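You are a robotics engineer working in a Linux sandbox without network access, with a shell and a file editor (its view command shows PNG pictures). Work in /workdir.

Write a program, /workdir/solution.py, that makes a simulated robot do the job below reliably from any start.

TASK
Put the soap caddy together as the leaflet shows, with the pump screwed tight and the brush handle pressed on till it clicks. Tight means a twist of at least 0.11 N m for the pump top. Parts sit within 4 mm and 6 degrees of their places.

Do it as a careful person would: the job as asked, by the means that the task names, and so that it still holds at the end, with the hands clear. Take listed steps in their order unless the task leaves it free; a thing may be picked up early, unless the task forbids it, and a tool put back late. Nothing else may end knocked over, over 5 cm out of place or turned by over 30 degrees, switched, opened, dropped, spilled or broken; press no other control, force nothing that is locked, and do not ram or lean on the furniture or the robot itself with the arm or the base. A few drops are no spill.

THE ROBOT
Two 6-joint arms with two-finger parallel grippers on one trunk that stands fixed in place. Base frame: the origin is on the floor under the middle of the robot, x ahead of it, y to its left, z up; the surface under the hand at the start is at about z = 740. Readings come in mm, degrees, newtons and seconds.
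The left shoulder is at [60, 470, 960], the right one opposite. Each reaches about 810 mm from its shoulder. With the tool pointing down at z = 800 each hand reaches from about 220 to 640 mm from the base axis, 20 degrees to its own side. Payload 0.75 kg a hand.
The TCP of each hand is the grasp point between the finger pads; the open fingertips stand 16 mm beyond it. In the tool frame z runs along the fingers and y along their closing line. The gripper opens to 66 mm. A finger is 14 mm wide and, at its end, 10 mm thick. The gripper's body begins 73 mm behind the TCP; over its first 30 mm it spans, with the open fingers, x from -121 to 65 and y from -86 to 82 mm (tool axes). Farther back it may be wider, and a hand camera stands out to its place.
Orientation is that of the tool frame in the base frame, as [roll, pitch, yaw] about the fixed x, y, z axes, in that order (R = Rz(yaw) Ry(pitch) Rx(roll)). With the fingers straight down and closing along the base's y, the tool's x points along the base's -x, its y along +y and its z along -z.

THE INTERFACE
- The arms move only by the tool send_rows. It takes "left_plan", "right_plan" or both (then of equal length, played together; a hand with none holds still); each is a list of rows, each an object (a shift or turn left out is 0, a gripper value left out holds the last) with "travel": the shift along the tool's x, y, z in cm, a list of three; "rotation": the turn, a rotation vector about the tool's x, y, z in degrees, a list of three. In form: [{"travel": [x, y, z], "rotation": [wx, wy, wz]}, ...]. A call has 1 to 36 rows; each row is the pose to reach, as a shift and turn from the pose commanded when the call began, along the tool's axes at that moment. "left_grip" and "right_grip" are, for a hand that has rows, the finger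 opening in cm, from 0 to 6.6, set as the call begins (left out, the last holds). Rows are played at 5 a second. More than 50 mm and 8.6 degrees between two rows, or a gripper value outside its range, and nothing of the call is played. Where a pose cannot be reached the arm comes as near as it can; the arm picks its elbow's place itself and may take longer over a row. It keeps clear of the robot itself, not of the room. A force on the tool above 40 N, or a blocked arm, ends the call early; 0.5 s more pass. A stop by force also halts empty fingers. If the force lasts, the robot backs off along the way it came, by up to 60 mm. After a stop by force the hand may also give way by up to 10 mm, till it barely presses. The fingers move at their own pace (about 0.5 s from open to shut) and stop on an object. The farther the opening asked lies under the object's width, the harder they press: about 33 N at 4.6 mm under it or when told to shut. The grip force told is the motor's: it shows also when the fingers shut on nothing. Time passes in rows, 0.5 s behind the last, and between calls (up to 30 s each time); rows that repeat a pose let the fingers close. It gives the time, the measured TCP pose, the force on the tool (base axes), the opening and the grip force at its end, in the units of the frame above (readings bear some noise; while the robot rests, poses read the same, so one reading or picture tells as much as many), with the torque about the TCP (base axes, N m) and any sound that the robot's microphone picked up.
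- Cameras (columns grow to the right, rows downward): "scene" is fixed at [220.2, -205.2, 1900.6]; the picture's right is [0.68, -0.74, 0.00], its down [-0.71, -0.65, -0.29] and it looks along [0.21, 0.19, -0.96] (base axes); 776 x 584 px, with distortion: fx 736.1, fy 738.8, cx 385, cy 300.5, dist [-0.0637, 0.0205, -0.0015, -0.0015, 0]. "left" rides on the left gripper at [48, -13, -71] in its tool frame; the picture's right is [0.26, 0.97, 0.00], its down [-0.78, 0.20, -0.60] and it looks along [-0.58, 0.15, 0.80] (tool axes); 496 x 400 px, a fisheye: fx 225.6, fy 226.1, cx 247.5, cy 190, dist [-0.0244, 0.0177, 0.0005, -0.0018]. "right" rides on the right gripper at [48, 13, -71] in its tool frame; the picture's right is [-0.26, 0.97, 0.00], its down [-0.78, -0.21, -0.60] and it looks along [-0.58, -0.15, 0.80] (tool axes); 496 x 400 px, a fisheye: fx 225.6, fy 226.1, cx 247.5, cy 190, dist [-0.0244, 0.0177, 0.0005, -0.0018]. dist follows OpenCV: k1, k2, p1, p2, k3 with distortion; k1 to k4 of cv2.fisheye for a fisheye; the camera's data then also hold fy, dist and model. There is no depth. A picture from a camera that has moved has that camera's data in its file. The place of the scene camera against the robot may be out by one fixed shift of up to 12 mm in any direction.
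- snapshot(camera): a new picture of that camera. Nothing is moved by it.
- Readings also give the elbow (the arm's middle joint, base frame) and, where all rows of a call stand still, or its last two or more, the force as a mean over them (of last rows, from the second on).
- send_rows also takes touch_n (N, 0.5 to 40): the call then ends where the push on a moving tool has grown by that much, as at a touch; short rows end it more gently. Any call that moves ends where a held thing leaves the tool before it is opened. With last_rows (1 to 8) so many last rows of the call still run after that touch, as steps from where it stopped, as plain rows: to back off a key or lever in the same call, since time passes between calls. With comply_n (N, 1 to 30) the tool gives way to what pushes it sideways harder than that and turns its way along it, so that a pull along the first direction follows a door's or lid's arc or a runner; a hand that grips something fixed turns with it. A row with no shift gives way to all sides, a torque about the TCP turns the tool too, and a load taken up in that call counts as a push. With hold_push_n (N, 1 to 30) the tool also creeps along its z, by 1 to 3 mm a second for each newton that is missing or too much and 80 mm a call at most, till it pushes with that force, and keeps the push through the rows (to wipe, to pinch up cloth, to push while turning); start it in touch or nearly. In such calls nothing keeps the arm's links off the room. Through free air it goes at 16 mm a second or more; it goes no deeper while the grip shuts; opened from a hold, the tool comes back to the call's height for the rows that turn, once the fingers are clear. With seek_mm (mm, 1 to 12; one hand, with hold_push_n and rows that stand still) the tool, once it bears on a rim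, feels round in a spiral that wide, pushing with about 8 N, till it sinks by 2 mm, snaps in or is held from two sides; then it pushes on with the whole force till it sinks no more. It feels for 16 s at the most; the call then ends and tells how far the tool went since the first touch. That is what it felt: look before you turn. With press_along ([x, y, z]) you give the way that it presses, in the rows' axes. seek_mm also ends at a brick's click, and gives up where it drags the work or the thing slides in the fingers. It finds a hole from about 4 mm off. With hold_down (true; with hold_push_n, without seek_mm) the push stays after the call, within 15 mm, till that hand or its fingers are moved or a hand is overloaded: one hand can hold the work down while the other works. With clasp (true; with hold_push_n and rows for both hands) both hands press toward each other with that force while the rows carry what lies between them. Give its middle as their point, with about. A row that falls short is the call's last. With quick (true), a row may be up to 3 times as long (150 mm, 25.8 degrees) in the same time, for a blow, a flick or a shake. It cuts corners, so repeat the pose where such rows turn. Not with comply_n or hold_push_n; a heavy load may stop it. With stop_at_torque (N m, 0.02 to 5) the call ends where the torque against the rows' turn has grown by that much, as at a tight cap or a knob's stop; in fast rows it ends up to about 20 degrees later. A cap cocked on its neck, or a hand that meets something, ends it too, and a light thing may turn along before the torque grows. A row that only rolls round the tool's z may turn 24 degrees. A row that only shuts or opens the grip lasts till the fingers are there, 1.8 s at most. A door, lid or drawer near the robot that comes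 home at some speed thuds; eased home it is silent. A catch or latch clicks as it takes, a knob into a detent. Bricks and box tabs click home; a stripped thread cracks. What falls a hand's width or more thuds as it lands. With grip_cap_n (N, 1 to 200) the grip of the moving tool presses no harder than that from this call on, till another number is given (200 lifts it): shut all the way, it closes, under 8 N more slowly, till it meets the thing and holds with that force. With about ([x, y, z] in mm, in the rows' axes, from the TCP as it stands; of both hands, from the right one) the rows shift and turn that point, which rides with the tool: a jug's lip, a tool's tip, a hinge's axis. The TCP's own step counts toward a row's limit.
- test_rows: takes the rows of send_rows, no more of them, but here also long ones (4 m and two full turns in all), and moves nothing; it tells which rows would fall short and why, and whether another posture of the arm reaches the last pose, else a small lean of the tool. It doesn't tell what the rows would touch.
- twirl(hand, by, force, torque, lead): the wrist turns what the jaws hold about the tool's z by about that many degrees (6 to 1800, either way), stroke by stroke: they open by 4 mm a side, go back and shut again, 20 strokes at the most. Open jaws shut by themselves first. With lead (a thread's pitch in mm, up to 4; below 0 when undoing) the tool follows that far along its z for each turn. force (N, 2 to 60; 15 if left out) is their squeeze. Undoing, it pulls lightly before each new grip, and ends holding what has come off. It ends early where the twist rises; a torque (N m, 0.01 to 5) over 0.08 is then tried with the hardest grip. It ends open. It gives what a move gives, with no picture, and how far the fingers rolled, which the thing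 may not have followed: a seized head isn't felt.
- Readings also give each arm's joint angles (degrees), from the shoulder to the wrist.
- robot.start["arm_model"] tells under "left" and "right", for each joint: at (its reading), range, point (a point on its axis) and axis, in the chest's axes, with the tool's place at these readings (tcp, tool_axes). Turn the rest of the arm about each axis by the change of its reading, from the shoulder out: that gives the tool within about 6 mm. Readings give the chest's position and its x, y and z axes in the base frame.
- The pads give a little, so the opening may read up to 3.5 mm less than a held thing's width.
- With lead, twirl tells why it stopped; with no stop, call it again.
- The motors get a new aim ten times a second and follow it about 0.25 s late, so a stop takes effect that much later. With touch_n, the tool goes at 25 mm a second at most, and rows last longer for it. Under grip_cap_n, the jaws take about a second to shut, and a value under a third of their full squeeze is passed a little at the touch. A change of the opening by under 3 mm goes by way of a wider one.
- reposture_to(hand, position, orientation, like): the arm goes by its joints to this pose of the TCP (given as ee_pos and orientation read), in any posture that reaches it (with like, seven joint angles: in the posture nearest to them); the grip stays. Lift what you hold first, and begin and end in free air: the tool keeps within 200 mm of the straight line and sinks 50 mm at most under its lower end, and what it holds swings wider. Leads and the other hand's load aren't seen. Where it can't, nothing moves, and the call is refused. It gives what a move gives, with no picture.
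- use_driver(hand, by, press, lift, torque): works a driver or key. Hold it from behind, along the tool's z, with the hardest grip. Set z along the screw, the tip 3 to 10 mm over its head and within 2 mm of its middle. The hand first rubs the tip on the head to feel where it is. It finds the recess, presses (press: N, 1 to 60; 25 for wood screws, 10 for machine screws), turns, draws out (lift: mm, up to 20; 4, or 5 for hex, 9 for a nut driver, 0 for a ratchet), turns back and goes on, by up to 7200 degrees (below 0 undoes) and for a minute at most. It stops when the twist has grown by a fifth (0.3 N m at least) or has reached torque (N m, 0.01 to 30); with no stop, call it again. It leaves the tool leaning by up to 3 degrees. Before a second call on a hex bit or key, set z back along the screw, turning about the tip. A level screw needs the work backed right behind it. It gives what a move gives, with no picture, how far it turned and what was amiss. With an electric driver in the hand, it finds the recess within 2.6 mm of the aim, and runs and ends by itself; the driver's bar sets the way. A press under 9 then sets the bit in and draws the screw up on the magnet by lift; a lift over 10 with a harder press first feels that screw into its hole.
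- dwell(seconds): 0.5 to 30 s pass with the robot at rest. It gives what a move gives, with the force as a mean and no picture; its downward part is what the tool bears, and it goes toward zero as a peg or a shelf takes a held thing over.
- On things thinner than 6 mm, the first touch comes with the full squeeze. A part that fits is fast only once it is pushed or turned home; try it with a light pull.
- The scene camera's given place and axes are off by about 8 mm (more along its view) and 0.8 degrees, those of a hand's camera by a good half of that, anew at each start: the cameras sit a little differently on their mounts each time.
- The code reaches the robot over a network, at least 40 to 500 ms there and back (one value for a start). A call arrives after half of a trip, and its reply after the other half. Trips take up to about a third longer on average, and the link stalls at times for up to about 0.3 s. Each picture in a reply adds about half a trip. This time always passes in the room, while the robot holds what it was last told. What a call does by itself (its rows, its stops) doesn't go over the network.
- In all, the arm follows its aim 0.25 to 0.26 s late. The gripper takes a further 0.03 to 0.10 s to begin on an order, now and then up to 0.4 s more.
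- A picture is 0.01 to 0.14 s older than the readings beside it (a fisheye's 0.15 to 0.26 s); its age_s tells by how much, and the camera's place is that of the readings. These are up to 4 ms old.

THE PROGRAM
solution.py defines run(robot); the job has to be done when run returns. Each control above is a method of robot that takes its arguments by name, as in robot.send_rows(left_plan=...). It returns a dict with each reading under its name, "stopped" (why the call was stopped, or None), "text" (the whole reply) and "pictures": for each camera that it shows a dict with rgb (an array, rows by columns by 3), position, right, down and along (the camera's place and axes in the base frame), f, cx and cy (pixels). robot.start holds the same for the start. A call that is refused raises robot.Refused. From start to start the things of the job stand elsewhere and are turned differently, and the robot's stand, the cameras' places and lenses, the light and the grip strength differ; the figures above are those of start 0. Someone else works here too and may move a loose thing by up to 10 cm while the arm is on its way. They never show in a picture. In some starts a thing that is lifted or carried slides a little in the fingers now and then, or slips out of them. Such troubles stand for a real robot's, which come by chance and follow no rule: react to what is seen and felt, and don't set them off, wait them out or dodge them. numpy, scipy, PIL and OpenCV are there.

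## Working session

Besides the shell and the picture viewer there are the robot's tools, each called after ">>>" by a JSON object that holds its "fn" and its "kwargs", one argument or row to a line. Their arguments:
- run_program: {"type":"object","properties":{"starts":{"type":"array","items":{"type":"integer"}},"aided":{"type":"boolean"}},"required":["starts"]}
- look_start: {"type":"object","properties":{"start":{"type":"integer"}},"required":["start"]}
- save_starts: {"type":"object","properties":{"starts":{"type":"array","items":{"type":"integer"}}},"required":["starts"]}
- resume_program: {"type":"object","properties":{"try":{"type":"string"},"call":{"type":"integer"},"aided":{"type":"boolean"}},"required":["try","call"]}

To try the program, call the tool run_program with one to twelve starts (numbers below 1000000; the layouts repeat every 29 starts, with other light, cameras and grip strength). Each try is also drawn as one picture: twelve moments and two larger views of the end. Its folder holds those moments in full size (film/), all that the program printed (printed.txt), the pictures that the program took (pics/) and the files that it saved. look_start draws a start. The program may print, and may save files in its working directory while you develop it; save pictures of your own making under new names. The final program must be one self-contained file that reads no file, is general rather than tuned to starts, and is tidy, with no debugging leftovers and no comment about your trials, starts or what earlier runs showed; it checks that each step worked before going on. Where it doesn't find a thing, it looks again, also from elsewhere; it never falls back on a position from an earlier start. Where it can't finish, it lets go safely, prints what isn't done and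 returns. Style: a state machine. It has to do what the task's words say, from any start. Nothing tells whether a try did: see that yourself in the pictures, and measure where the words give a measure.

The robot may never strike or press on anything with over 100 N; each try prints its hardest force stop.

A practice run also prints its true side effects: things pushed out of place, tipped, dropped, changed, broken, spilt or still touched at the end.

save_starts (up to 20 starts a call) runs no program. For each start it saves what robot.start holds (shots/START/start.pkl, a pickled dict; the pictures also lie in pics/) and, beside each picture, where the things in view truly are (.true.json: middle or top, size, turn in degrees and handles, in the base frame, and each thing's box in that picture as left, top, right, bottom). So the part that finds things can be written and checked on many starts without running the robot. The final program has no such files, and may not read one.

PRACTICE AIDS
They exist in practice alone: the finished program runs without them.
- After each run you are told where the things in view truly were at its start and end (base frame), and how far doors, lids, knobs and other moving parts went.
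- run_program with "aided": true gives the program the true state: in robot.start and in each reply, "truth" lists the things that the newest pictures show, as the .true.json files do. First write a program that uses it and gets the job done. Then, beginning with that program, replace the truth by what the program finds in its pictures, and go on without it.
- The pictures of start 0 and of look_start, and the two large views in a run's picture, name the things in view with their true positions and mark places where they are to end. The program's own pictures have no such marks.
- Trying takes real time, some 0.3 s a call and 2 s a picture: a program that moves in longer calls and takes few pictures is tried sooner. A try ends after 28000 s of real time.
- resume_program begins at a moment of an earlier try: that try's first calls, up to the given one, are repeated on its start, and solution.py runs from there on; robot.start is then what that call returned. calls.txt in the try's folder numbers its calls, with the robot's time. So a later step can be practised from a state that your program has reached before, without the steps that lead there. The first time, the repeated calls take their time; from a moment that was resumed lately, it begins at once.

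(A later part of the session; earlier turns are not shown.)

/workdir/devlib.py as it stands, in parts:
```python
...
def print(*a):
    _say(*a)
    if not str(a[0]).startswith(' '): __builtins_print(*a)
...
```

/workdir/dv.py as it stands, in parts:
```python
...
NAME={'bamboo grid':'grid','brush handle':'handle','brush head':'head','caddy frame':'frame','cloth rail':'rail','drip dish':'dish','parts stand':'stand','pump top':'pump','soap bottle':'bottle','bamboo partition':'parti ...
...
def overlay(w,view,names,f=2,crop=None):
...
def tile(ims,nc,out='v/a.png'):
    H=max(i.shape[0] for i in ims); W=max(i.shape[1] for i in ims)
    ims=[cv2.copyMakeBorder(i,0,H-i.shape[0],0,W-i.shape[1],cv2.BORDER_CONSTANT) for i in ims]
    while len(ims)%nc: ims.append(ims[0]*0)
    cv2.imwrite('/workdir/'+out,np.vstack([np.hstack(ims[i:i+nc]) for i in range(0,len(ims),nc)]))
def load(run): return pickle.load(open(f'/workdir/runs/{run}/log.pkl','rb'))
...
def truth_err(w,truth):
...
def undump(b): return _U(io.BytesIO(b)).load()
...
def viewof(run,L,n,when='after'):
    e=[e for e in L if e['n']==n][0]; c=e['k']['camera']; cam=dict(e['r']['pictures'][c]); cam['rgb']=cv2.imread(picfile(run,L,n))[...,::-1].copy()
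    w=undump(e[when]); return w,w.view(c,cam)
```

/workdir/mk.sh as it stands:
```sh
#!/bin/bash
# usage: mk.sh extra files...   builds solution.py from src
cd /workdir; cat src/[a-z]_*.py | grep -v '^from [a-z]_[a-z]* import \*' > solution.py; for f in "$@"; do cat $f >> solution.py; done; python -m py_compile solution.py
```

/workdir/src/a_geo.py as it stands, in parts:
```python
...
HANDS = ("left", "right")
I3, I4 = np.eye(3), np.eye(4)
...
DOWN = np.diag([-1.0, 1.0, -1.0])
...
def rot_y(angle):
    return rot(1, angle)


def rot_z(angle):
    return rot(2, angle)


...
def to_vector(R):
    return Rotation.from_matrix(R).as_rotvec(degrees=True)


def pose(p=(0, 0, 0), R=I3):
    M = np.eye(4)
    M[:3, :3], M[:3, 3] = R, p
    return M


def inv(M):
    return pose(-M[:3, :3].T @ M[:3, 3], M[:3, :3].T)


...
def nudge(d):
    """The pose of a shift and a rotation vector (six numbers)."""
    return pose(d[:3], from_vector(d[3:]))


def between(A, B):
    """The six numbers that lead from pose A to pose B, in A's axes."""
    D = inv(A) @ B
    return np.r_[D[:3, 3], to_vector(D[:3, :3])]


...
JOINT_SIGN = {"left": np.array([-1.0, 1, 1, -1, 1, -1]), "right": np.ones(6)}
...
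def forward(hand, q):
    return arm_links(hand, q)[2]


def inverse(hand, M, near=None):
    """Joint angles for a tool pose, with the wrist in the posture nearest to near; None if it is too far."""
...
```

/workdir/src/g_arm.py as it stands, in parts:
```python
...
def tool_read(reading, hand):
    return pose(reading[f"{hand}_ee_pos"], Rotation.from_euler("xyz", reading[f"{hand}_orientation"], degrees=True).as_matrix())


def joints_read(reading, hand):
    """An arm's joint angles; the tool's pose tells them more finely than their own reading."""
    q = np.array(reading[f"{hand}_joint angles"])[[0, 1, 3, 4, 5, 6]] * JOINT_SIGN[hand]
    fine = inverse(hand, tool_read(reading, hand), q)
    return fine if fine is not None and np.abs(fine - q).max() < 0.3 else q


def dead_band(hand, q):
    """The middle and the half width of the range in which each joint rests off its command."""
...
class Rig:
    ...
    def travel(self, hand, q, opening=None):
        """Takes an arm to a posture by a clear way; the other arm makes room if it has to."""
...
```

View /workdir/runs/012_start13/film.png

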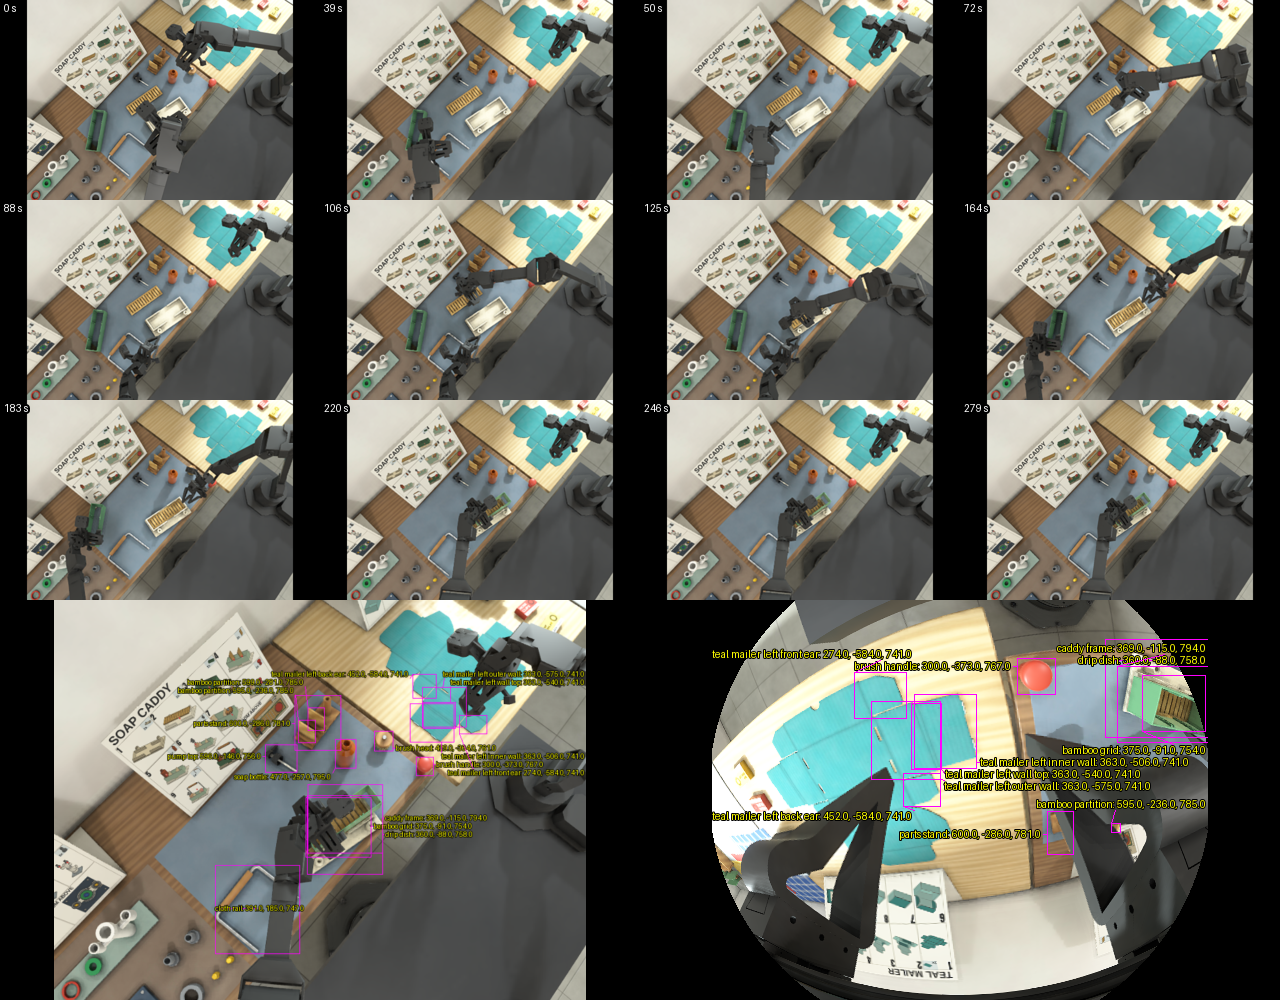

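```bash
cd /workdir; cat > ov.py <<'E'
# usage: ov.py run ncol scale n n n ... : overlays after each look
from dv import *
R=sys.argv[1]; nc=int(sys.argv[2]); f=float(sys.argv[3]); L=load(R)['log']; ims=[]
for a in sys.argv[4:]:
    when='before' if a.endswith('b') else 'after'; n=int(a.rstrip('br'))
    w,v=viewof(R,L,n,when)
    im=overlay(w,v,[] if a.endswith('r') else [m for m in w.base if m!='leaflet'],f)
    cv2.putText(im,a,(5,20),0,.7,(255,255,255),2); ims.append(im)
tile(ims,nc)
E
python ov.py 012_start13 3 1.3 55 57 71 74 75 53
```

```text
(no output)
```

View /workdir/v/a.png

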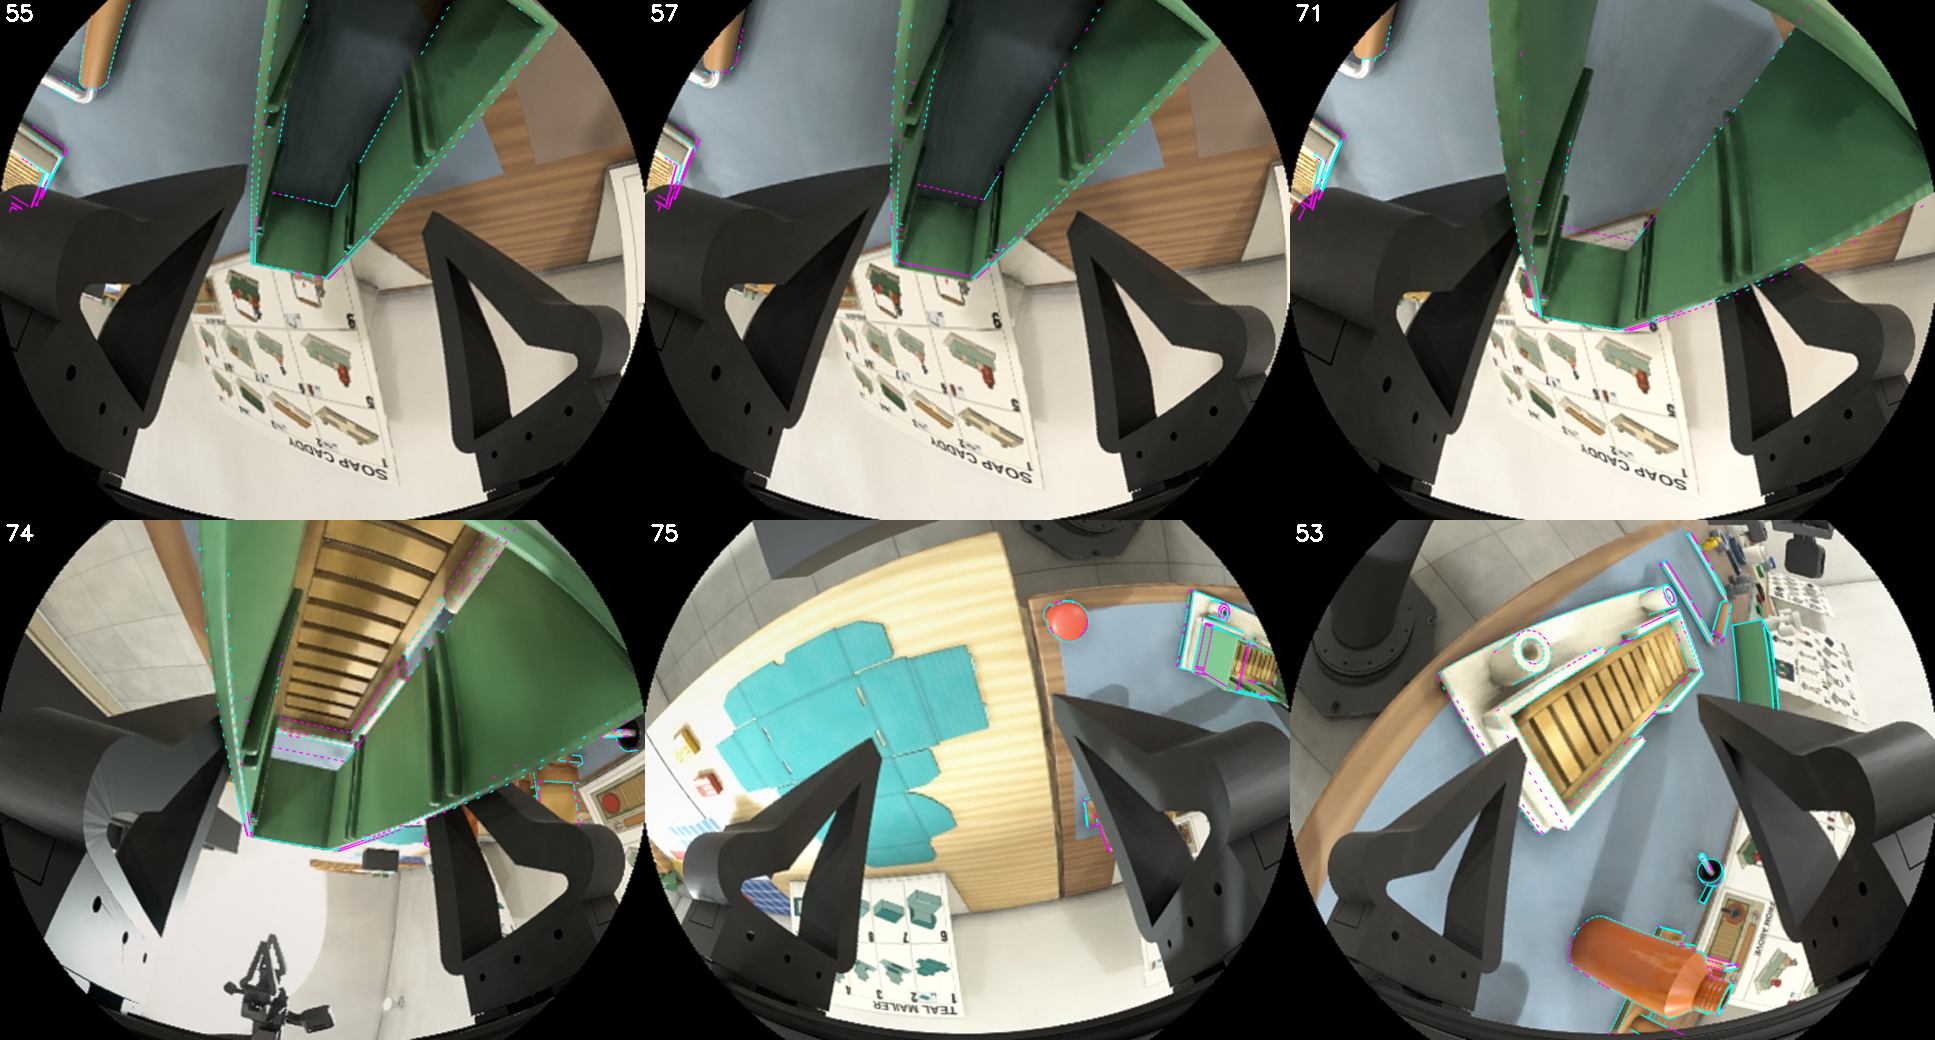

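```bash
cd /workdir; cat > rd.py <<'E'
# usage: rd.py run hand from to : readings
from dv import *
R=sys.argv[1]; h=sys.argv[2]; L=load(R)['log']
np.set_printoptions(precision=1)
for e in L:
    if not int(sys.argv[3])<=e['n']<=int(sys.argv[4]) or e['r'] is None: continue
    r=e['r']
    if e['name']!='snapshot':
        rows=e['k'].get(h+'_plan',[])
        print(e['n'],e['name'][:5],len(rows),np.r_[np.array(rows[-1]['travel'])*10,rows[-1]['rotation']] if rows else '',{k:v for k,v in e['k'].items() if 'plan' not in k} or '',r[h+'_ee_pos'],r[h+'_orientation'],'F',r[h+'_wrist_force'],'q',joints_read(r,h),r[h+'_gripper_width'],r['stopped'] or '', [l for l in r['text'].split('\n') if ':' not in l or 'sound' in l or 'heard' in l] or '')
    else:
        t={NAME[t['name']]:t['centre'] for t in r.get('truth',[]) if t['name'] in NAME and 'centre' in t}
        print(e['n'],e['k']['camera'],{k:t[k] for k in sys.argv[5:] if k in t}, {k:v for k,v in truth_err(undump(e['after']),r.get('truth')).items() if k in sys.argv[5:]} if 'after' in e else '')
E
python rd.py 012_start13 left 54 75 frame
```

```text
54 send_ 29 [-296.7   16.6 -109.4  -37.    -4.2   79.9] {'left_grip': 6.6} [569.7, 233.9, 826.1] [-177.2, 32.7, 131.5] F [-3.0, 1.3, 1.8] q [-18.5  36.1  89.2 -36.   32.1  57.9] 66.0  
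55 left {'frame': [579.0, 206.0, 770.0]} {'frame': array([-1. ,  4.9, -0.1])}
56 send_ 5 [-4.  -5.9 23.3  0.4 -0.6  0.3] {'left_grip': 6.6} [580.7, 223.2, 819.7] [-177.1, 34.1, 132.2] F [-5.2, 3.8, 12.1] q [-19.1  38.7  86.4 -37.4  31.   58. ] 66.0  
57 left {'frame': [589.0, 195.0, 770.0]} {'frame': array([-10.5,  16.1,  -0.2])}
58 send_ 4 [ 8.  -4.4 15.   0.5  1.   0.6]  [586.3, 218.0, 819.3] [-177.2, 35.1, 132.8] F [-6.0, 5.2, 22.0] q [-19.5  39.5  85.3 -38.2  30.1  57.8] 66.0  
59 send_ 4 [19.7 -7.9 11.2  1.5  2.7  0.7]  [562.7, 217.8, 775.5] [-176.0, 30.1, 129.7] F [-0.1, 0.4, 1.1] q [-20.3  43.   86.6 -37.   31.   59.9] 66.0  
60 send_ 5 [-37.6  17.2 -34.2  -3.2  -5.3  -1.4]  [578.3, 217.8, 800.0] [-177.0, 33.0, 131.6] F [2.3, -0.9, -2.2] q [-19.9  41.2  85.6 -37.4  30.3  58.3] 66.0  
61 send_ 2 [ 4.1 -2.7 -1.5  0.6  0.5  0.1]  [578.2, 217.8, 803.5] [-177.1, 33.2, 131.4] F [4.0, -1.7, -2.9] q [-19.8  40.7  85.7 -37.4  30.4  58.4] 66.0  
62 send_ 4 [ 6.5 -0.9 27.3  0.3  0.6 -0.5]  [584.1, 212.5, 791.2] [-177.0, 33.5, 131.9] F [-2.1, 1.6, 1.9] q [-20.2  43.2  83.8 -38.2  29.5  58.6] 66.0  
63 send_ 1 [ 1.6 -1.9  1.4  0.4  0.6  0.5]  [584.1, 211.7, 789.6] [-177.2, 33.1, 131.5] F [-3.9, 1.3, 0.2] q [-20.3  43.5  83.3 -37.3  29.8  57.9] 66.0  
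64 send_ 1 [-6.4 -1.5 -9.5 -0.1 -0.9  0.3]  [581.9, 210.2, 789.2] [-176.8, 33.0, 131.2] F [4.2, -1.8, -2.4] q [-20.4  43.5  83.4 -37.7  30.2  58.5] 66.0  
65 send_ 2 [-1.3  4.7 -2.2 -0.8 -0.5 -0.7]  [582.6, 211.1, 789.3] [-176.8, 33.3, 132.0] F [5.1, -1.6, -2.0] q [-20.4  43.3  83.8 -38.1  29.5  58.3] 66.0  
66 send_ 1 [6.7 0.2 8.8 0.6 1.  0.1]  [583.9, 211.1, 790.8] [-177.3, 33.2, 131.3] F [-3.9, 1.6, 0.8] q [-20.4  43.4  83.4 -37.3  29.8  58.1] 66.0  
67 send_ 1 [ 7.4 -2.5  3.1  0.6  0.7 -0.6]  [583.4, 210.7, 790.5] [-176.8, 33.3, 131.7] F [-1.0, 0.6, 0.5] q [-20.3  43.4  83.5 -37.9  29.9  58.3] 66.0  
68 send_ 1 [ 0.9  1.5  0.2 -0.4  0.1  0. ]  [582.2, 212.8, 788.0] [-176.7, 33.1, 132.0] F [0.4, 0.2, 0.9] q [-20.2  43.4  83.9 -38.1  29.6  58.5] 66.0  
69 send_ 1 [0. 0. 0. 0. 0. 0.] {'left_grip': 0.0} [582.2, 213.1, 787.7] [-176.9, 33.1, 131.8] F [-1.9, 0.9, 3.3] q [-20.2  43.4  84.  -38.1  29.5  58.7] 57.5  
70 send_ 6 [-36.9  -0.1 -43.9  -0.6  -2.1   1. ]  [582.1, 213.2, 821.8] [-176.8, 32.8, 131.7] F [1.1, -0.8, -3.5] q [-20.2  39.6  83.4 -33.6  33.3  53.6] 57.5  
71 left {'frame': [594.0, 189.0, 804.0]} {'frame': array([-14.4,  23.5,   2.1])}
72 send_ 0   [584.1, 212.2, 828.1] [-177.0, 33.3, 131.3] F [2.1, -1.4, -2.8] q [-20.1  39.2  83.  -33.7  33.8  53.8] 57.5  
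73 send_ 19 [ -69.  -360.7   71.3   28.3    1.5   41.3]  [376.6, -90.3, 828.8] [-178.1, 33.6, 81.2] F [-4.2, 4.2, -0.6] q [-53.1  54.8  52.6 -31.4  53.6  61. ] 57.5  
74 left {'frame': [368.0, -115.0, 811.0]} {'frame': array([ 6.2, 23.9, -0.3])}
75 right {'frame': [368.0, -115.0, 811.0]} {'frame': array([ 6.2, 23.8, -0.3])}
```

```bash
cd /workdir; cat > jc.py <<'E'
# usage: jc.py run hand from to : exact command chain against the readings
from dv import *
from scipy.optimize import least_squares
def chain(R,h):
    D=load(R); L=D['log']; out=[]; M=I4
    for e in L:
        if e['name']=='send_rows' and e['r'] and h+'_plan' in e['k']:
            if e['r']['stopped']: break
            r=e['k'][h+'_plan'][-1]; M=M@nudge(np.r_[np.array(r['travel'])*10,r['rotation']]); out.append((e['n'],M,joints_read(e['r'],h),e))
    q0=joints_read(D['start'],h)
    def res(d):
        C=forward(h,q0+d); o=[]
        for n,M,q,e in out:
            c=inverse(h,C@M,q)
            if c is None: c=q
            m,hf=dead_band(h,q); o.append((q-c-m)/(hf+.05))
        return np.concatenate(o)
    d=least_squares(res,-dead_band(h,q0)[0],loss='soft_l1').x; C=forward(h,q0+d)
    return [(n,inverse(h,C@M,q),q,e) for n,M,q,e in out],d
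if __name__=='__main__':
    h=sys.argv[2]; out,d=chain(sys.argv[1],h); print('start offset',d)
    np.set_printoptions(formatter={'float':lambda v:f'{v:6.2f}'})
    for (n0,c0,q0,_),(n,c,q,e) in zip(out,out[1:]):
        if int(sys.argv[3])<=n<=int(sys.argv[4]): print(n,'dc',c-c0,'dq',q-q0,'off',q-c-dead_band(h,q)[0],'half',dead_band(h,q)[1][1:2])
E
python jc.py 012_start13 left 60 149 | cut -c1-175
```

```text
start offset [-0.02 -0.86 -0.79 -0.02  0.24 -0.14]
60 dc [  0.80  -3.75  -1.50  -0.72  -0.93  -1.70] dq [  0.45  -1.82  -1.00  -0.35  -0.79  -1.63] off [ -0.14   1.21   0.05   0.08   0.33   0.20] half [  0.87]
61 dc [  0.08  -0.42   0.82  -0.15   0.51   0.45] dq [  0.03  -0.45   0.16  -0.04   0.16   0.15] off [ -0.19   1.18  -0.61   0.19  -0.03  -0.10] half [  0.86]
62 dc [ -0.78   4.43  -2.99  -0.30  -0.98  -0.42] dq [ -0.36   2.48  -1.94  -0.76  -0.92   0.13] off [  0.23  -0.79   0.45  -0.27   0.03   0.45] half [  0.88]
63 dc [ -0.12   0.22  -0.25   0.67   0.62  -0.24] dq [ -0.15   0.31  -0.44   0.91   0.27  -0.64] off [  0.21  -0.71   0.26  -0.03  -0.32   0.05] half [  0.88]
64 dc [  0.00  -1.58   0.86  -0.66   0.05   0.66] dq [ -0.07  -0.01   0.09  -0.44   0.44   0.59] off [  0.13   0.86  -0.51   0.18   0.07  -0.01] half [  0.88]
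65 dc [  0.29  -0.23   0.10   0.00  -0.69  -0.46] dq [  0.03  -0.15   0.41  -0.41  -0.74  -0.19] off [ -0.13   0.95  -0.21  -0.23   0.02   0.26] half [  0.88]
66 dc [  0.07   1.56  -0.98   0.41   0.65   0.00] dq [ -0.01   0.00  -0.43   0.81   0.30  -0.26] off [ -0.21  -0.60   0.34   0.17  -0.33  -0.01] half [  0.88]
67 dc [  0.08   0.23   0.81  -0.61   0.05   0.31] dq [  0.05   0.04   0.05  -0.62   0.13   0.28] off [ -0.23  -0.79  -0.43   0.16  -0.25  -0.03] half [  0.88]
68 dc [  0.03   0.00   0.12   0.46  -0.39  -0.30] dq [  0.13   0.02   0.47  -0.21  -0.28   0.18] off [ -0.13  -0.76  -0.07  -0.50  -0.13   0.44] half [  0.88]
69 dc [  0.00   0.00   0.00   0.00  -0.00   0.00] dq [ -0.00  -0.00   0.07   0.04  -0.13   0.16] off [ -0.13  -0.77   0.00  -0.47  -0.26   0.60] half [  0.88]
70 dc [ -0.01  -5.63  -1.08   3.73   3.78  -4.23] dq [  0.01  -3.78  -0.57   4.49   3.83  -5.08] off [ -0.11   1.09   0.50   0.29  -0.21  -0.25] half [  0.87]
73 dc [-33.20  16.81 -30.80   2.30  19.91   7.44] dq [-32.85  15.13 -30.86   2.20  20.26   7.41] off [  0.24  -0.77   0.41   0.10   0.14  -0.28] half [  0.98]
76 dc [  0.54   1.20  -0.99   0.23   1.27  -0.10] dq [  0.12   1.28  -1.15   0.24   1.13   0.15] off [ -0.18  -0.69   0.26   0.12   0.00  -0.03] half [  0.98]
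77 dc [  0.13   0.01   0.86  -0.52  -0.64   0.40] dq [  0.01   0.07   0.36  -0.24  -0.44   0.42] off [ -0.29  -0.63  -0.25   0.40   0.20  -0.01] half [  0.98]
78 dc [  0.12  -1.67  -0.83  -0.05   0.40  -0.56] dq [  0.23   0.00  -0.16  -0.21   0.04  -0.66] off [ -0.19   1.05   0.43   0.23  -0.16  -0.12] half [  0.98]
79 dc [ -0.36  -0.25   0.01   0.36   0.05   0.64] dq [  0.02  -0.06  -0.27   0.08   0.44   0.66] off [  0.19   1.24   0.15  -0.05   0.23  -0.10] half [  0.98]
80 dc [ -0.13   0.01   0.70   0.08  -0.68  -0.58] dq [ -0.00  -0.09   0.35  -0.00  -0.60  -0.14] off [  0.32   1.15  -0.20  -0.13   0.31   0.34] half [  0.98]
81 dc [ -0.13   1.66  -0.79   0.08   0.53  -0.17] dq [ -0.21   0.02  -0.46   0.00   0.41  -0.19] off [  0.23  -0.49   0.12  -0.22   0.19   0.32] half [  0.98]
82 dc [  0.32   0.24   1.05   0.06  -0.50   0.30] dq [ -0.00   0.04   0.65   0.18  -0.63   0.00] off [ -0.10  -0.69  -0.27  -0.09   0.06   0.02] half [  0.98]
85 dc [  0.09   0.17  -0.95  -0.11   0.62  -0.17] dq [ -0.01   0.06   0.00  -0.00   0.11  -0.06] off [ -0.19  -0.80   0.67   0.01  -0.45   0.13] half [  0.98]
86 dc [  0.10   0.09  -0.24  -0.26   0.17   0.44] dq [  0.02  -0.01  -0.22   0.05   0.26  -0.03] off [ -0.26  -0.90   0.70   0.32  -0.36  -0.33] half [  0.98]
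87 dc [  0.07   0.10  -0.00  -0.18  -0.40   0.19] dq [  0.08   0.34  -0.59  -0.01   0.16   0.06] off [ -0.26  -0.66   0.11   0.49   0.19  -0.47] half [  0.98]
88 dc [  0.01  -1.94   0.80  -0.19  -0.27   0.16] dq [  0.06  -0.01   0.37  -0.23  -0.37   0.42] off [ -0.21   1.28  -0.32   0.45   0.10  -0.20] half [  0.98]
89 dc [ -0.26  -0.29   0.20   0.28   0.42  -0.56] dq [ -0.02  -0.23   0.25   0.07   0.28  -0.14] off [  0.04   1.34  -0.27   0.23  -0.03   0.22] half [  0.98]
90 dc [ -0.04  -0.00  -0.72   0.00  -0.49  -0.15] dq [  0.01  -0.04  -0.23  -0.02  -0.25  -0.50] off [  0.08   1.30   0.22   0.21   0.21  -0.13] half [  0.98]
91 dc [ -0.05   2.92   1.16  -0.60  -0.93   1.37] dq [  0.05   0.46   0.23  -1.13  -0.73   1.46] off [  0.18  -1.16  -0.71  -0.33   0.42  -0.05] half [  0.98]
92 dc [ -0.00  -3.15  -1.03   0.75   1.60  -1.19] dq [ -0.04  -0.60  -0.29   0.91   1.35  -1.23] off [  0.15   1.40   0.03  -0.17   0.17  -0.08] half [  0.98]
93 dc [ -0.06   1.73   0.84   0.32  -0.71  -0.02] dq [ -0.02  -0.02   0.22   0.66  -0.41   0.01] off [  0.19  -0.35  -0.59   0.17   0.48  -0.06] half [  0.98]
94 dc [ -0.05   0.26  -0.01  -0.57   0.00   0.00] dq [  0.00  -0.05   0.10  -0.60  -0.03   0.14] off [  0.24  -0.65  -0.49   0.14   0.44   0.08] half [  0.98]
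97 dc [ -0.05   0.19  -0.66   0.49   0.31   0.46] dq [ -0.01   0.07   0.08  -0.07  -0.06   0.51] off [  0.28  -0.77   0.25  -0.43   0.07   0.13] half [  0.98]
98 dc [ -0.04   0.15  -0.14   0.32   0.07  -0.59] dq [  0.01   0.03   0.05   0.35  -0.01  -0.18] off [  0.32  -0.89   0.44  -0.39  -0.01   0.54] half [  0.98]
99 dc [ -0.05   0.12  -0.19  -0.26   0.08  -0.14] dq [ -0.03   0.14  -0.23   0.26   0.14  -0.39] off [  0.33  -0.88   0.41   0.13   0.06   0.28] half [  0.98]
100 dc [ -0.00   0.00   0.71  -0.30  -0.37   0.53] dq [ -0.03  -0.00   0.04  -0.05  -0.18   0.02] off [  0.30  -0.88  -0.27   0.37   0.24  -0.22] half [  0.98]
101 dc [ -0.00   0.00   0.00  -0.24   0.42   0.23] dq [  0.04   0.16   0.08  -0.72  -0.13   0.41] off [  0.34  -0.72  -0.18  -0.11  -0.31  -0.05] half [  0.98]
102 dc [ -0.01  -1.69  -0.62   0.70   0.25  -0.46] dq [ -0.01  -0.23   0.30   0.20   0.04   0.06] off [  0.33   0.74   0.74  -0.62  -0.52   0.47] half [  0.98]
103 dc [  0.02   2.94  -0.10  -0.38  -1.20   0.80] dq [ -0.00   0.51  -0.32  -0.42  -0.46   0.59] off [  0.31  -1.69   0.52  -0.66   0.22   0.27] half [  0.98]
104 dc [ -0.02  -3.08  -0.36   0.74   1.63  -1.18] dq [ -0.29  -0.43  -0.27   1.37   1.41  -1.48] off [  0.04   0.97   0.61  -0.02   0.00  -0.03] half [  0.98]
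105 dc [  0.29  -0.15   0.84  -0.84  -0.92   0.82] dq [  0.01  -0.14   0.26  -0.18  -0.48   0.51] off [ -0.24   0.98   0.03   0.65   0.43  -0.34] half [  0.98]
106 dc [  0.28  -0.01  -0.74  -0.44  -0.12   0.03] dq [  0.46  -0.06  -0.37  -0.98  -0.43   0.49] off [ -0.06   0.92   0.40   0.11   0.12   0.12] half [  0.98]
107 dc [ -0.44   1.64   0.99   0.75   0.59  -0.72] dq [ -0.09   0.03   0.69   0.29   0.17  -0.39] off [  0.29  -0.68   0.10  -0.35  -0.30   0.45] half [  0.98]
108 dc [ -0.09   0.01  -1.10   0.25   0.12  -0.07] dq [ -0.20  -0.00  -0.68   0.65   0.42  -0.68] off [  0.17  -0.69   0.51   0.05  -0.00  -0.16] half [  0.98]
111 dc [  0.37   0.35   0.89  -0.65  -0.74   1.11] dq [  0.02   0.21   0.06  -0.33  -0.44   1.26] off [ -0.17  -0.83  -0.32   0.37   0.30  -0.01] half [  0.98]
112 dc [  0.10  -1.79   0.18  -0.08  -0.01  -0.69] dq [  0.32  -0.05   0.52  -0.32  -0.05  -0.44] off [  0.05   0.92   0.03   0.13   0.27   0.25] half [  0.98]
113 dc [ -0.47  -0.26  -1.02   0.46   0.30  -0.00] dq [ -0.31  -0.33  -0.48   0.37  -0.00  -0.13] off [  0.21   0.84   0.57   0.04  -0.04   0.12] half [  0.98]
114 dc [  0.32   1.93   0.79  -0.37   0.05   0.30] dq [  0.12   0.06   0.09  -0.56   0.01   0.42] off [  0.01  -1.03  -0.13  -0.16  -0.08   0.24] half [  0.98]
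115 dc [ -0.28   0.29   0.03   0.65   0.03  -0.56] dq [ -0.05   0.05   0.02   0.17   0.01  -0.71] off [  0.24  -1.27  -0.13  -0.64  -0.10   0.09] half [  0.98]
116 dc [  0.00   0.14  -0.00   0.24   0.00   0.69] dq [ -0.05  -0.01   0.03   0.28  -0.02  -0.04] off [  0.20  -1.42  -0.10  -0.59  -0.13  -0.63] half [  0.98]
117 dc [  0.26   1.13   0.16  -0.66  -1.30   1.14] dq [  0.00   0.78  -0.09  -0.68  -0.85   0.30] off [ -0.06  -1.77  -0.35  -0.60   0.33  -1.48] half [  0.98]
118 dc [ -0.05  -3.19  -0.16   0.70   1.56  -0.82] dq [ -0.07  -0.58   0.53   0.92   0.44   0.18] off [ -0.08   0.84   0.34  -0.38  -0.79  -0.48] half [  0.98]
119 dc [  0.13  -0.16  -0.74  -0.44   0.60  -0.26] dq [  0.09  -0.01  -0.38   0.08   0.89   0.28] off [ -0.12   1.00   0.71   0.13  -0.50   0.06] half [  0.98]
120 dc [  0.03  -0.17  -0.12  -0.29  -0.61  -0.41] dq [ -0.00  -0.01  -0.87  -0.21   0.29  -0.40] off [ -0.15   1.15  -0.05   0.22   0.40   0.07] half [  0.98]
121 dc [  0.04  -0.12   1.43  -0.07  -0.59  -0.00] dq [  0.12  -0.33   1.37  -0.21  -0.76   0.32] off [ -0.07   0.94  -0.11   0.08   0.23   0.39] half [  0.98]
122 dc [ -0.32   1.85  -1.32   0.34   0.46  -0.32] dq [ -0.02  -0.00  -0.59   0.15   0.17  -0.43] off [  0.23  -0.91   0.62  -0.10  -0.06   0.28] half [  0.98]
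123 dc [ -0.06   0.29  -0.01  -0.25   0.00   0.37] dq [ -0.17   0.17  -0.14  -0.02  -0.02  -0.12] off [  0.12  -1.02   0.49   0.12  -0.09  -0.20] half [  0.98]
124 dc [  0.37   0.00   0.68  -0.00   0.00   0.21] dq [  0.09   0.21   0.12  -0.38   0.13   0.77] off [ -0.16  -0.81  -0.07  -0.25   0.05   0.36] half [  0.98]
127 dc [  0.00   0.10  -0.62   0.32  -0.49  -0.81] dq [ -0.02   0.31  -0.35   0.77  -0.17  -1.69] off [ -0.19  -0.61   0.20   0.21   0.37  -0.51] half [  0.98]
128 dc [  0.04  -2.09   1.16  -0.69  -0.17   1.46] dq [  0.02  -0.01   0.38  -0.81  -0.26   1.60] off [ -0.20   1.47  -0.58   0.08   0.28  -0.37] half [  0.98]
129 dc [ -0.00  -0.39   0.05   0.59   0.38  -0.72] dq [  0.03  -0.24   0.03   0.18   0.24  -0.17] off [ -0.17   1.63  -0.60  -0.34   0.14   0.18] half [  0.98]
130 dc [ -0.00  -0.15   0.03   0.20  -0.45  -0.28] dq [ -0.01  -0.00  -0.45   0.73   0.56  -1.07] off [ -0.18   1.78  -1.08   0.20   1.14  -0.61] half [  0.98]
131 dc [  0.00  -0.12   0.46  -0.78  -0.69   1.08] dq [  0.01  -0.64   1.45  -0.95  -1.60   0.86] off [ -0.17   1.25  -0.10   0.02   0.23  -0.83] half [  0.98]
132 dc [  0.00   2.19  -1.72   0.68   1.23  -0.37] dq [  0.03   0.05  -1.10   0.62   0.87   0.55] off [ -0.14  -0.89   0.52  -0.04  -0.14   0.09] half [  0.98]
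133 dc [ -0.27   1.41   1.11  -0.87  -1.34   0.37] dq [ -0.04   0.42   0.42  -1.14  -1.18   1.18] off [  0.09  -1.89  -0.17  -0.31   0.03   0.91] half [  0.98]
134 dc [  0.00  -3.15  -1.00   0.76   1.59  -1.17] dq [ -0.01  -0.17  -0.67   1.10   1.82  -1.96] off [  0.08   1.09   0.16   0.03   0.25   0.12] half [  0.98]
137 dc [  0.24   1.73   1.61  -0.40  -1.38  -0.26] dq [  0.14  -0.03   1.52  -1.06  -1.72   0.06] off [ -0.03  -0.66   0.07  -0.64  -0.09   0.44] half [  0.98]
138 dc [ -0.40   0.01  -1.22   1.10   0.93  -0.30] dq [ -0.29  -0.09  -0.31   1.39   0.22  -0.86] off [  0.08  -0.76   0.98  -0.34  -0.80  -0.12] half [  0.98]
139 dc [  0.41   0.12  -0.24  -0.71   0.40   0.80] dq [  0.18   0.10  -0.82  -0.07   1.19   0.73] off [ -0.15  -0.78   0.39   0.30   0.00  -0.19] half [  0.98]
140 dc [ -0.00   0.01   1.28  -0.44  -1.11  -0.45] dq [ -0.01   0.05   0.53  -0.36  -0.79  -0.47] off [ -0.15  -0.74  -0.36   0.38   0.32  -0.20] half [  0.98]
141 dc [  0.00  -1.69   0.12  -0.09  -0.02   0.58] dq [  0.04   0.02   0.16  -0.41  -0.27   0.53] off [ -0.12   0.97  -0.32   0.06   0.07  -0.25] half [  0.98]
142 dc [ -0.28  -0.26  -0.76   0.56   0.32  -0.52] dq [ -0.16  -0.04  -0.52   0.65   0.45  -0.76] off [  0.00   1.19  -0.08   0.15   0.20  -0.49] half [  0.98]
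143 dc [  0.40   2.96   1.29  -0.97  -1.51   1.51] dq [  0.13   0.32   0.88  -1.72  -1.47   1.70] off [ -0.26  -1.46  -0.48  -0.60   0.24  -0.31] half [  0.98]
144 dc [ -0.30  -3.20  -0.92   0.76   1.55  -1.17] dq [ -0.05  -0.67  -0.04   1.46   0.97  -1.10] off [ -0.02   1.07   0.40   0.11  -0.34  -0.24] half [  0.98]
147 dc [  0.25   2.03  -0.44  -0.04   0.30  -0.07] dq [  0.03  -0.10   0.02  -0.06   0.24   0.45] off [ -0.24  -1.07   0.87   0.09  -0.39   0.27] half [  0.98]
148 dc [ -0.00   0.45  -0.46   0.00   0.05  -0.52] dq [  0.03   0.72  -0.81  -0.02   0.32  -0.59] off [ -0.21  -0.80   0.51   0.07  -0.12   0.20] half [  0.98]
149 dc [ -0.26   0.69   1.36  -0.65  -1.63   1.10] dq [  0.02   0.26   0.33  -1.17  -1.02   0.84] off [  0.07  -1.23  -0.52  -0.46   0.49  -0.07] half [  0.98]
```

```bash
cd /workdir; cat > t.py <<'E'
from jc import *
h='left'; out,d=chain('012_start13',h)
np.set_printoptions(formatter={'float':lambda v:f'{v:6.2f}'})
raw=lambda e: np.array(e['r'][h+'_joint angles'])[[0,1,3,4,5,6]]*JOINT_SIGN[h]
for (n0,c0,q0,e0),(n,c,q,e) in zip(out,out[1:]):
    if 60<=n<=92: print(n,'dc',c-c0,'dq',raw(e)-raw(e0),'off',raw(e)-c-dead_band(h,q)[0])
D=np.array([between(forward(h,raw(e)),tool_read(e['r'],h)) for n,c,q,e in out])
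print(D.mean(0),D.std(0))
D=np.array([raw(e)-q for n,c,q,e in out])
print(D.mean(0),D.std(0))
L=load('012_start13')['log']
for e in L[52:72]:
    if e['name']=='send_rows': print(e['n'],e['r']['right_ee_pos'],e['r']['right_orientation'],e['r']['right_joint angles'])
    else: print(e['n'],e['r'].keys(),e['r']['text'][:200]) if e['n']==55 else 0
E
python t.py
```

```text
60 dc [  0.80  -3.75  -1.50  -0.72  -0.93  -1.70] dq [  0.40  -1.80  -1.20  -0.20  -0.70  -1.90] off [ -0.17   1.25  -0.01   0.25   0.38   0.01]
61 dc [  0.08  -0.42   0.82  -0.15   0.51   0.45] dq [  0.10  -0.50   0.30  -0.20   0.10   0.40] off [ -0.16   1.17  -0.53   0.20  -0.04  -0.04]
62 dc [ -0.78   4.43  -2.99  -0.30  -0.98  -0.42] dq [ -0.40   2.50  -2.00  -0.60  -0.90   0.00] off [  0.23  -0.78   0.46  -0.10   0.04   0.38]
63 dc [ -0.12   0.22  -0.25   0.67   0.62  -0.24] dq [ -0.10   0.30  -0.50   0.90   0.30  -0.70] off [  0.25  -0.71   0.21   0.13  -0.28  -0.08]
64 dc [  0.00  -1.58   0.86  -0.66   0.05   0.66] dq [ -0.10   0.00   0.10  -0.60   0.50   0.70] off [  0.15   0.87  -0.55   0.19   0.17  -0.04]
65 dc [  0.29  -0.23   0.10   0.00  -0.69  -0.46] dq [  0.00  -0.10   0.40  -0.30  -0.80  -0.30] off [ -0.14   1.01  -0.25  -0.11   0.06   0.13]
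66 dc [  0.07   1.56  -0.98   0.41   0.65   0.00] dq [  0.00  -0.10  -0.40   0.70   0.30  -0.10] off [ -0.21  -0.65   0.33   0.18  -0.29   0.02]
67 dc [  0.08   0.23   0.81  -0.61   0.05   0.31] dq [  0.10   0.10   0.00  -0.50   0.10   0.20] off [ -0.19  -0.78  -0.48   0.29  -0.23  -0.08]
68 dc [  0.03   0.00   0.12   0.46  -0.39  -0.30] dq [  0.10   0.10   0.40  -0.30  -0.20   0.20] off [ -0.12  -0.68  -0.20  -0.47  -0.04   0.41]
69 dc [  0.00   0.00   0.00   0.00  -0.00   0.00] dq [  0.00   0.00   0.00   0.20  -0.10   0.00] off [ -0.12  -0.68  -0.20  -0.27  -0.14   0.41]
70 dc [ -0.01  -5.63  -1.08   3.73   3.78  -4.23] dq [  0.00  -3.90  -0.40   4.40   3.80  -4.90] off [ -0.11   1.06   0.47   0.40  -0.12  -0.25]
73 dc [-33.20  16.81 -30.80   2.30  19.91   7.44] dq [-32.80  15.20 -30.80   2.10  20.20   7.50] off [  0.29  -0.73   0.43   0.11   0.17  -0.19]
76 dc [  0.54   1.20  -0.99   0.23   1.27  -0.10] dq [  0.00   1.30  -1.20   0.30   1.20   0.00] off [ -0.24  -0.64   0.23   0.18   0.11  -0.10]
77 dc [  0.13   0.01   0.86  -0.52  -0.64   0.40] dq [  0.10   0.10   0.30  -0.20  -0.40   0.40] off [ -0.27  -0.54  -0.33   0.50   0.34  -0.10]
78 dc [  0.12  -1.67  -0.83  -0.05   0.40  -0.56] dq [  0.20  -0.10  -0.10  -0.30   0.00  -0.50] off [ -0.19   1.03   0.40   0.25  -0.06  -0.04]
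79 dc [ -0.36  -0.25   0.01   0.36   0.05   0.64] dq [  0.00   0.00  -0.30   0.20   0.40   0.60] off [  0.16   1.28   0.09   0.09   0.29  -0.08]
80 dc [ -0.13   0.01   0.70   0.08  -0.68  -0.58] dq [  0.00  -0.10   0.20   0.00  -0.50  -0.20] off [  0.30   1.17  -0.41   0.01   0.47   0.30]
81 dc [ -0.13   1.66  -0.79   0.08   0.53  -0.17] dq [ -0.20   0.00  -0.30  -0.10   0.30  -0.20] off [  0.22  -0.48   0.08  -0.18   0.24   0.26]
82 dc [  0.32   0.24   1.05   0.06  -0.50   0.30] dq [  0.00   0.10   0.60   0.20  -0.60   0.10] off [ -0.10  -0.62  -0.37  -0.03   0.14   0.07]
85 dc [  0.09   0.17  -0.95  -0.11   0.62  -0.17] dq [  0.00   0.00   0.10   0.00   0.10  -0.10] off [ -0.19  -0.79   0.67   0.08  -0.38   0.14]
86 dc [  0.10   0.09  -0.24  -0.26   0.17   0.44] dq [  0.00   0.00  -0.30   0.00   0.20   0.00] off [ -0.28  -0.88   0.62   0.33  -0.35  -0.29]
87 dc [  0.07   0.10  -0.00  -0.18  -0.40   0.19] dq [  0.10   0.30  -0.60   0.00   0.30   0.00] off [ -0.26  -0.68   0.02   0.51   0.35  -0.49]
88 dc [  0.01  -1.94   0.80  -0.19  -0.27   0.16] dq [  0.00   0.10   0.30  -0.20  -0.40   0.40] off [ -0.26   1.36  -0.48   0.50   0.22  -0.24]
89 dc [ -0.26  -0.29   0.20   0.28   0.42  -0.56] dq [  0.00  -0.30   0.40   0.00   0.20   0.00] off [  0.00   1.35  -0.28   0.21   0.01   0.32]
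90 dc [ -0.04  -0.00  -0.72   0.00  -0.49  -0.15] dq [  0.00   0.00  -0.30   0.10  -0.20  -0.60] off [  0.04   1.35   0.14   0.31   0.29  -0.13]
91 dc [ -0.05   2.92   1.16  -0.60  -0.93   1.37] dq [  0.10   0.40   0.30  -1.20  -0.80   1.50] off [  0.19  -1.17  -0.71  -0.29   0.43  -0.00]
92 dc [ -0.00  -3.15  -1.03   0.75   1.60  -1.19] dq [ -0.10  -0.60  -0.20   0.90   1.40  -1.30] off [  0.09   1.38   0.12  -0.14   0.23  -0.11]
[ -0.11  -0.01  -0.02  -0.00  -0.06  -0.04] [  0.36   0.28   0.31   0.05   0.05   0.05]
[ -0.00   0.01  -0.03   0.07   0.04  -0.01] [  0.03   0.05   0.08   0.06   0.06   0.07]
54 [338.8, -199.0, 822.3] [123.6, -13.6, 165.1] [21.6, 23.8, 0.0, 135.6, -76.8, -50.2, 130.2]
55 dict_keys(['stopped', 'text', 'taken', 'truth', 'pictures']) taken
56 [338.5, -199.1, 822.1] [123.6, -13.7, 165.1] [21.6, 23.8, 0.0, 135.6, -76.8, -50.2, 130.2]
58 [338.4, -199.2, 821.9] [123.6, -13.7, 165.1] [21.6, 23.8, 0.0, 135.7, -76.8, -50.2, 130.2]
59 [338.3, -199.2, 821.8] [123.6, -13.7, 165.1] [21.6, 23.8, 0.0, 135.7, -76.8, -50.2, 130.2]
60 [338.1, -199.3, 821.7] [123.7, -13.8, 165.1] [21.6, 23.9, 0.0, 135.7, -76.8, -50.2, 130.2]
61 [338.0, -199.4, 821.7] [123.7, -13.8, 165.1] [21.6, 23.9, 0.0, 135.7, -76.8, -50.2, 130.2]
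62 [338.0, -199.4, 821.6] [123.7, -13.8, 165.1] [21.6, 23.9, 0.0, 135.7, -76.8, -50.2, 130.2]
63 [337.9, -199.4, 821.5] [123.7, -13.8, 165.1] [21.6, 23.9, 0.0, 135.7, -76.8, -50.2, 130.2]
64 [337.9, -199.4, 821.5] [123.7, -13.8, 165.1] [21.6, 23.9, 0.0, 135.7, -76.8, -50.2, 130.2]
65 [337.9, -199.4, 821.5] [123.7, -13.8, 165.1] [21.6, 23.9, 0.0, 135.7, -76.8, -50.2, 130.2]
66 [337.8, -199.4, 821.4] [123.7, -13.8, 165.1] [21.6, 23.9, 0.0, 135.7, -76.8, -50.2, 130.2]
67 [337.8, -199.5, 821.4] [123.7, -13.8, 165.1] [21.6, 23.9, 0.0, 135.7, -76.8, -50.2, 130.2]
68 [337.8, -199.5, 821.4] [123.7, -13.8, 165.1] [21.6, 23.9, 0.0, 135.7, -76.8, -50.2, 130.2]
69 [337.8, -199.5, 821.3] [123.7, -13.9, 165.1] [21.6, 23.9, 0.0, 135.7, -76.8, -50.2, 130.2]
70 [337.7, -199.5, 821.2] [123.7, -13.9, 165.1] [21.6, 23.9, 0.0, 135.7, -76.8, -50.2, 130.2]
72 [293.9, -470.0, 978.5] [180.0, -0.4, 177.5] [0.0, -21.1, 0.0, 127.2, 0.1, 74.4, 2.4]
```

```bash
cd /workdir; cat > e1.py <<'E'

def exp1(job):
    rig,w=job.rig,job.world; rng=np.random.default_rng(0); res=[]
    T={'left':inverse('left',pose((400,110,900),rot_z(-60)@rot_y(-15)@DOWN)),'right':inverse('right',pose((380,-260,900),rot_z(20)@DOWN))}
    for h in HANDS: rig.travel(h,T[h])
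    cmd={h:rig.command[h].copy() for h in HANDS}; T={h:cmd[h].copy() for h in HANDS}
    half={h:dead_band(h,T[h])[1] for h in HANDS}
    def go(f,tag):
        k={}
        for h in HANDS:
            qs=f(h); back=inv(forward(h,cmd[h])); S=[back@forward(h,q) for q in qs]; cmd[h]=qs[-1]
            k[h+'_plan']=[{"travel":(D[:3,3]/10).tolist(),"rotation":to_vector(D[:3,:3]).tolist()} for D in S]
        r=rig.robot.send_rows(**k); r2=rig.robot.dwell(seconds=1.0)
        res.append((tag,{h:(cmd[h].copy(),joints_read(r,h),joints_read(r2,h)) for h in HANDS}))
    for tag,prof in (('gentle',[1,1,.6,.3,.15,.07,.02,0]),('abrupt',[1,1,.5,0]),('steady',[1,1,.8,.6,.4,.2,0])):
        for i in range(8):
            d=rng.uniform(-.3,.3,6)
            go(lambda h:[T[h]+d+p*(2*half[h]+.9)*[1,-1,1,1,1,1] for p in prof],tag)
    for tag,per,n,a0,a1 in (('fast',1,12,2.5,.5),('fast2',1,20,3.5,.3),('slow',2,10,2.2,.6)):
        for i in range(8):
            d=rng.uniform(-.4,.4,6)
            go(lambda h:[T[h]+d+(-1)**j*a*np.maximum(half[h],.22) for j,a in enumerate(np.linspace(a0,a1,n)) for _ in range(per)]+[T[h]+d],tag)
    _pickle.dump((res,half),open('res.pkl','wb'))
E
echo '{"resume":"/workdir/runs/012_start13/ck/017_choose.pkl","state":"exp1"}' > dev.json; ./mk.sh devlib.py e1.py
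```

```text
(no output)
```

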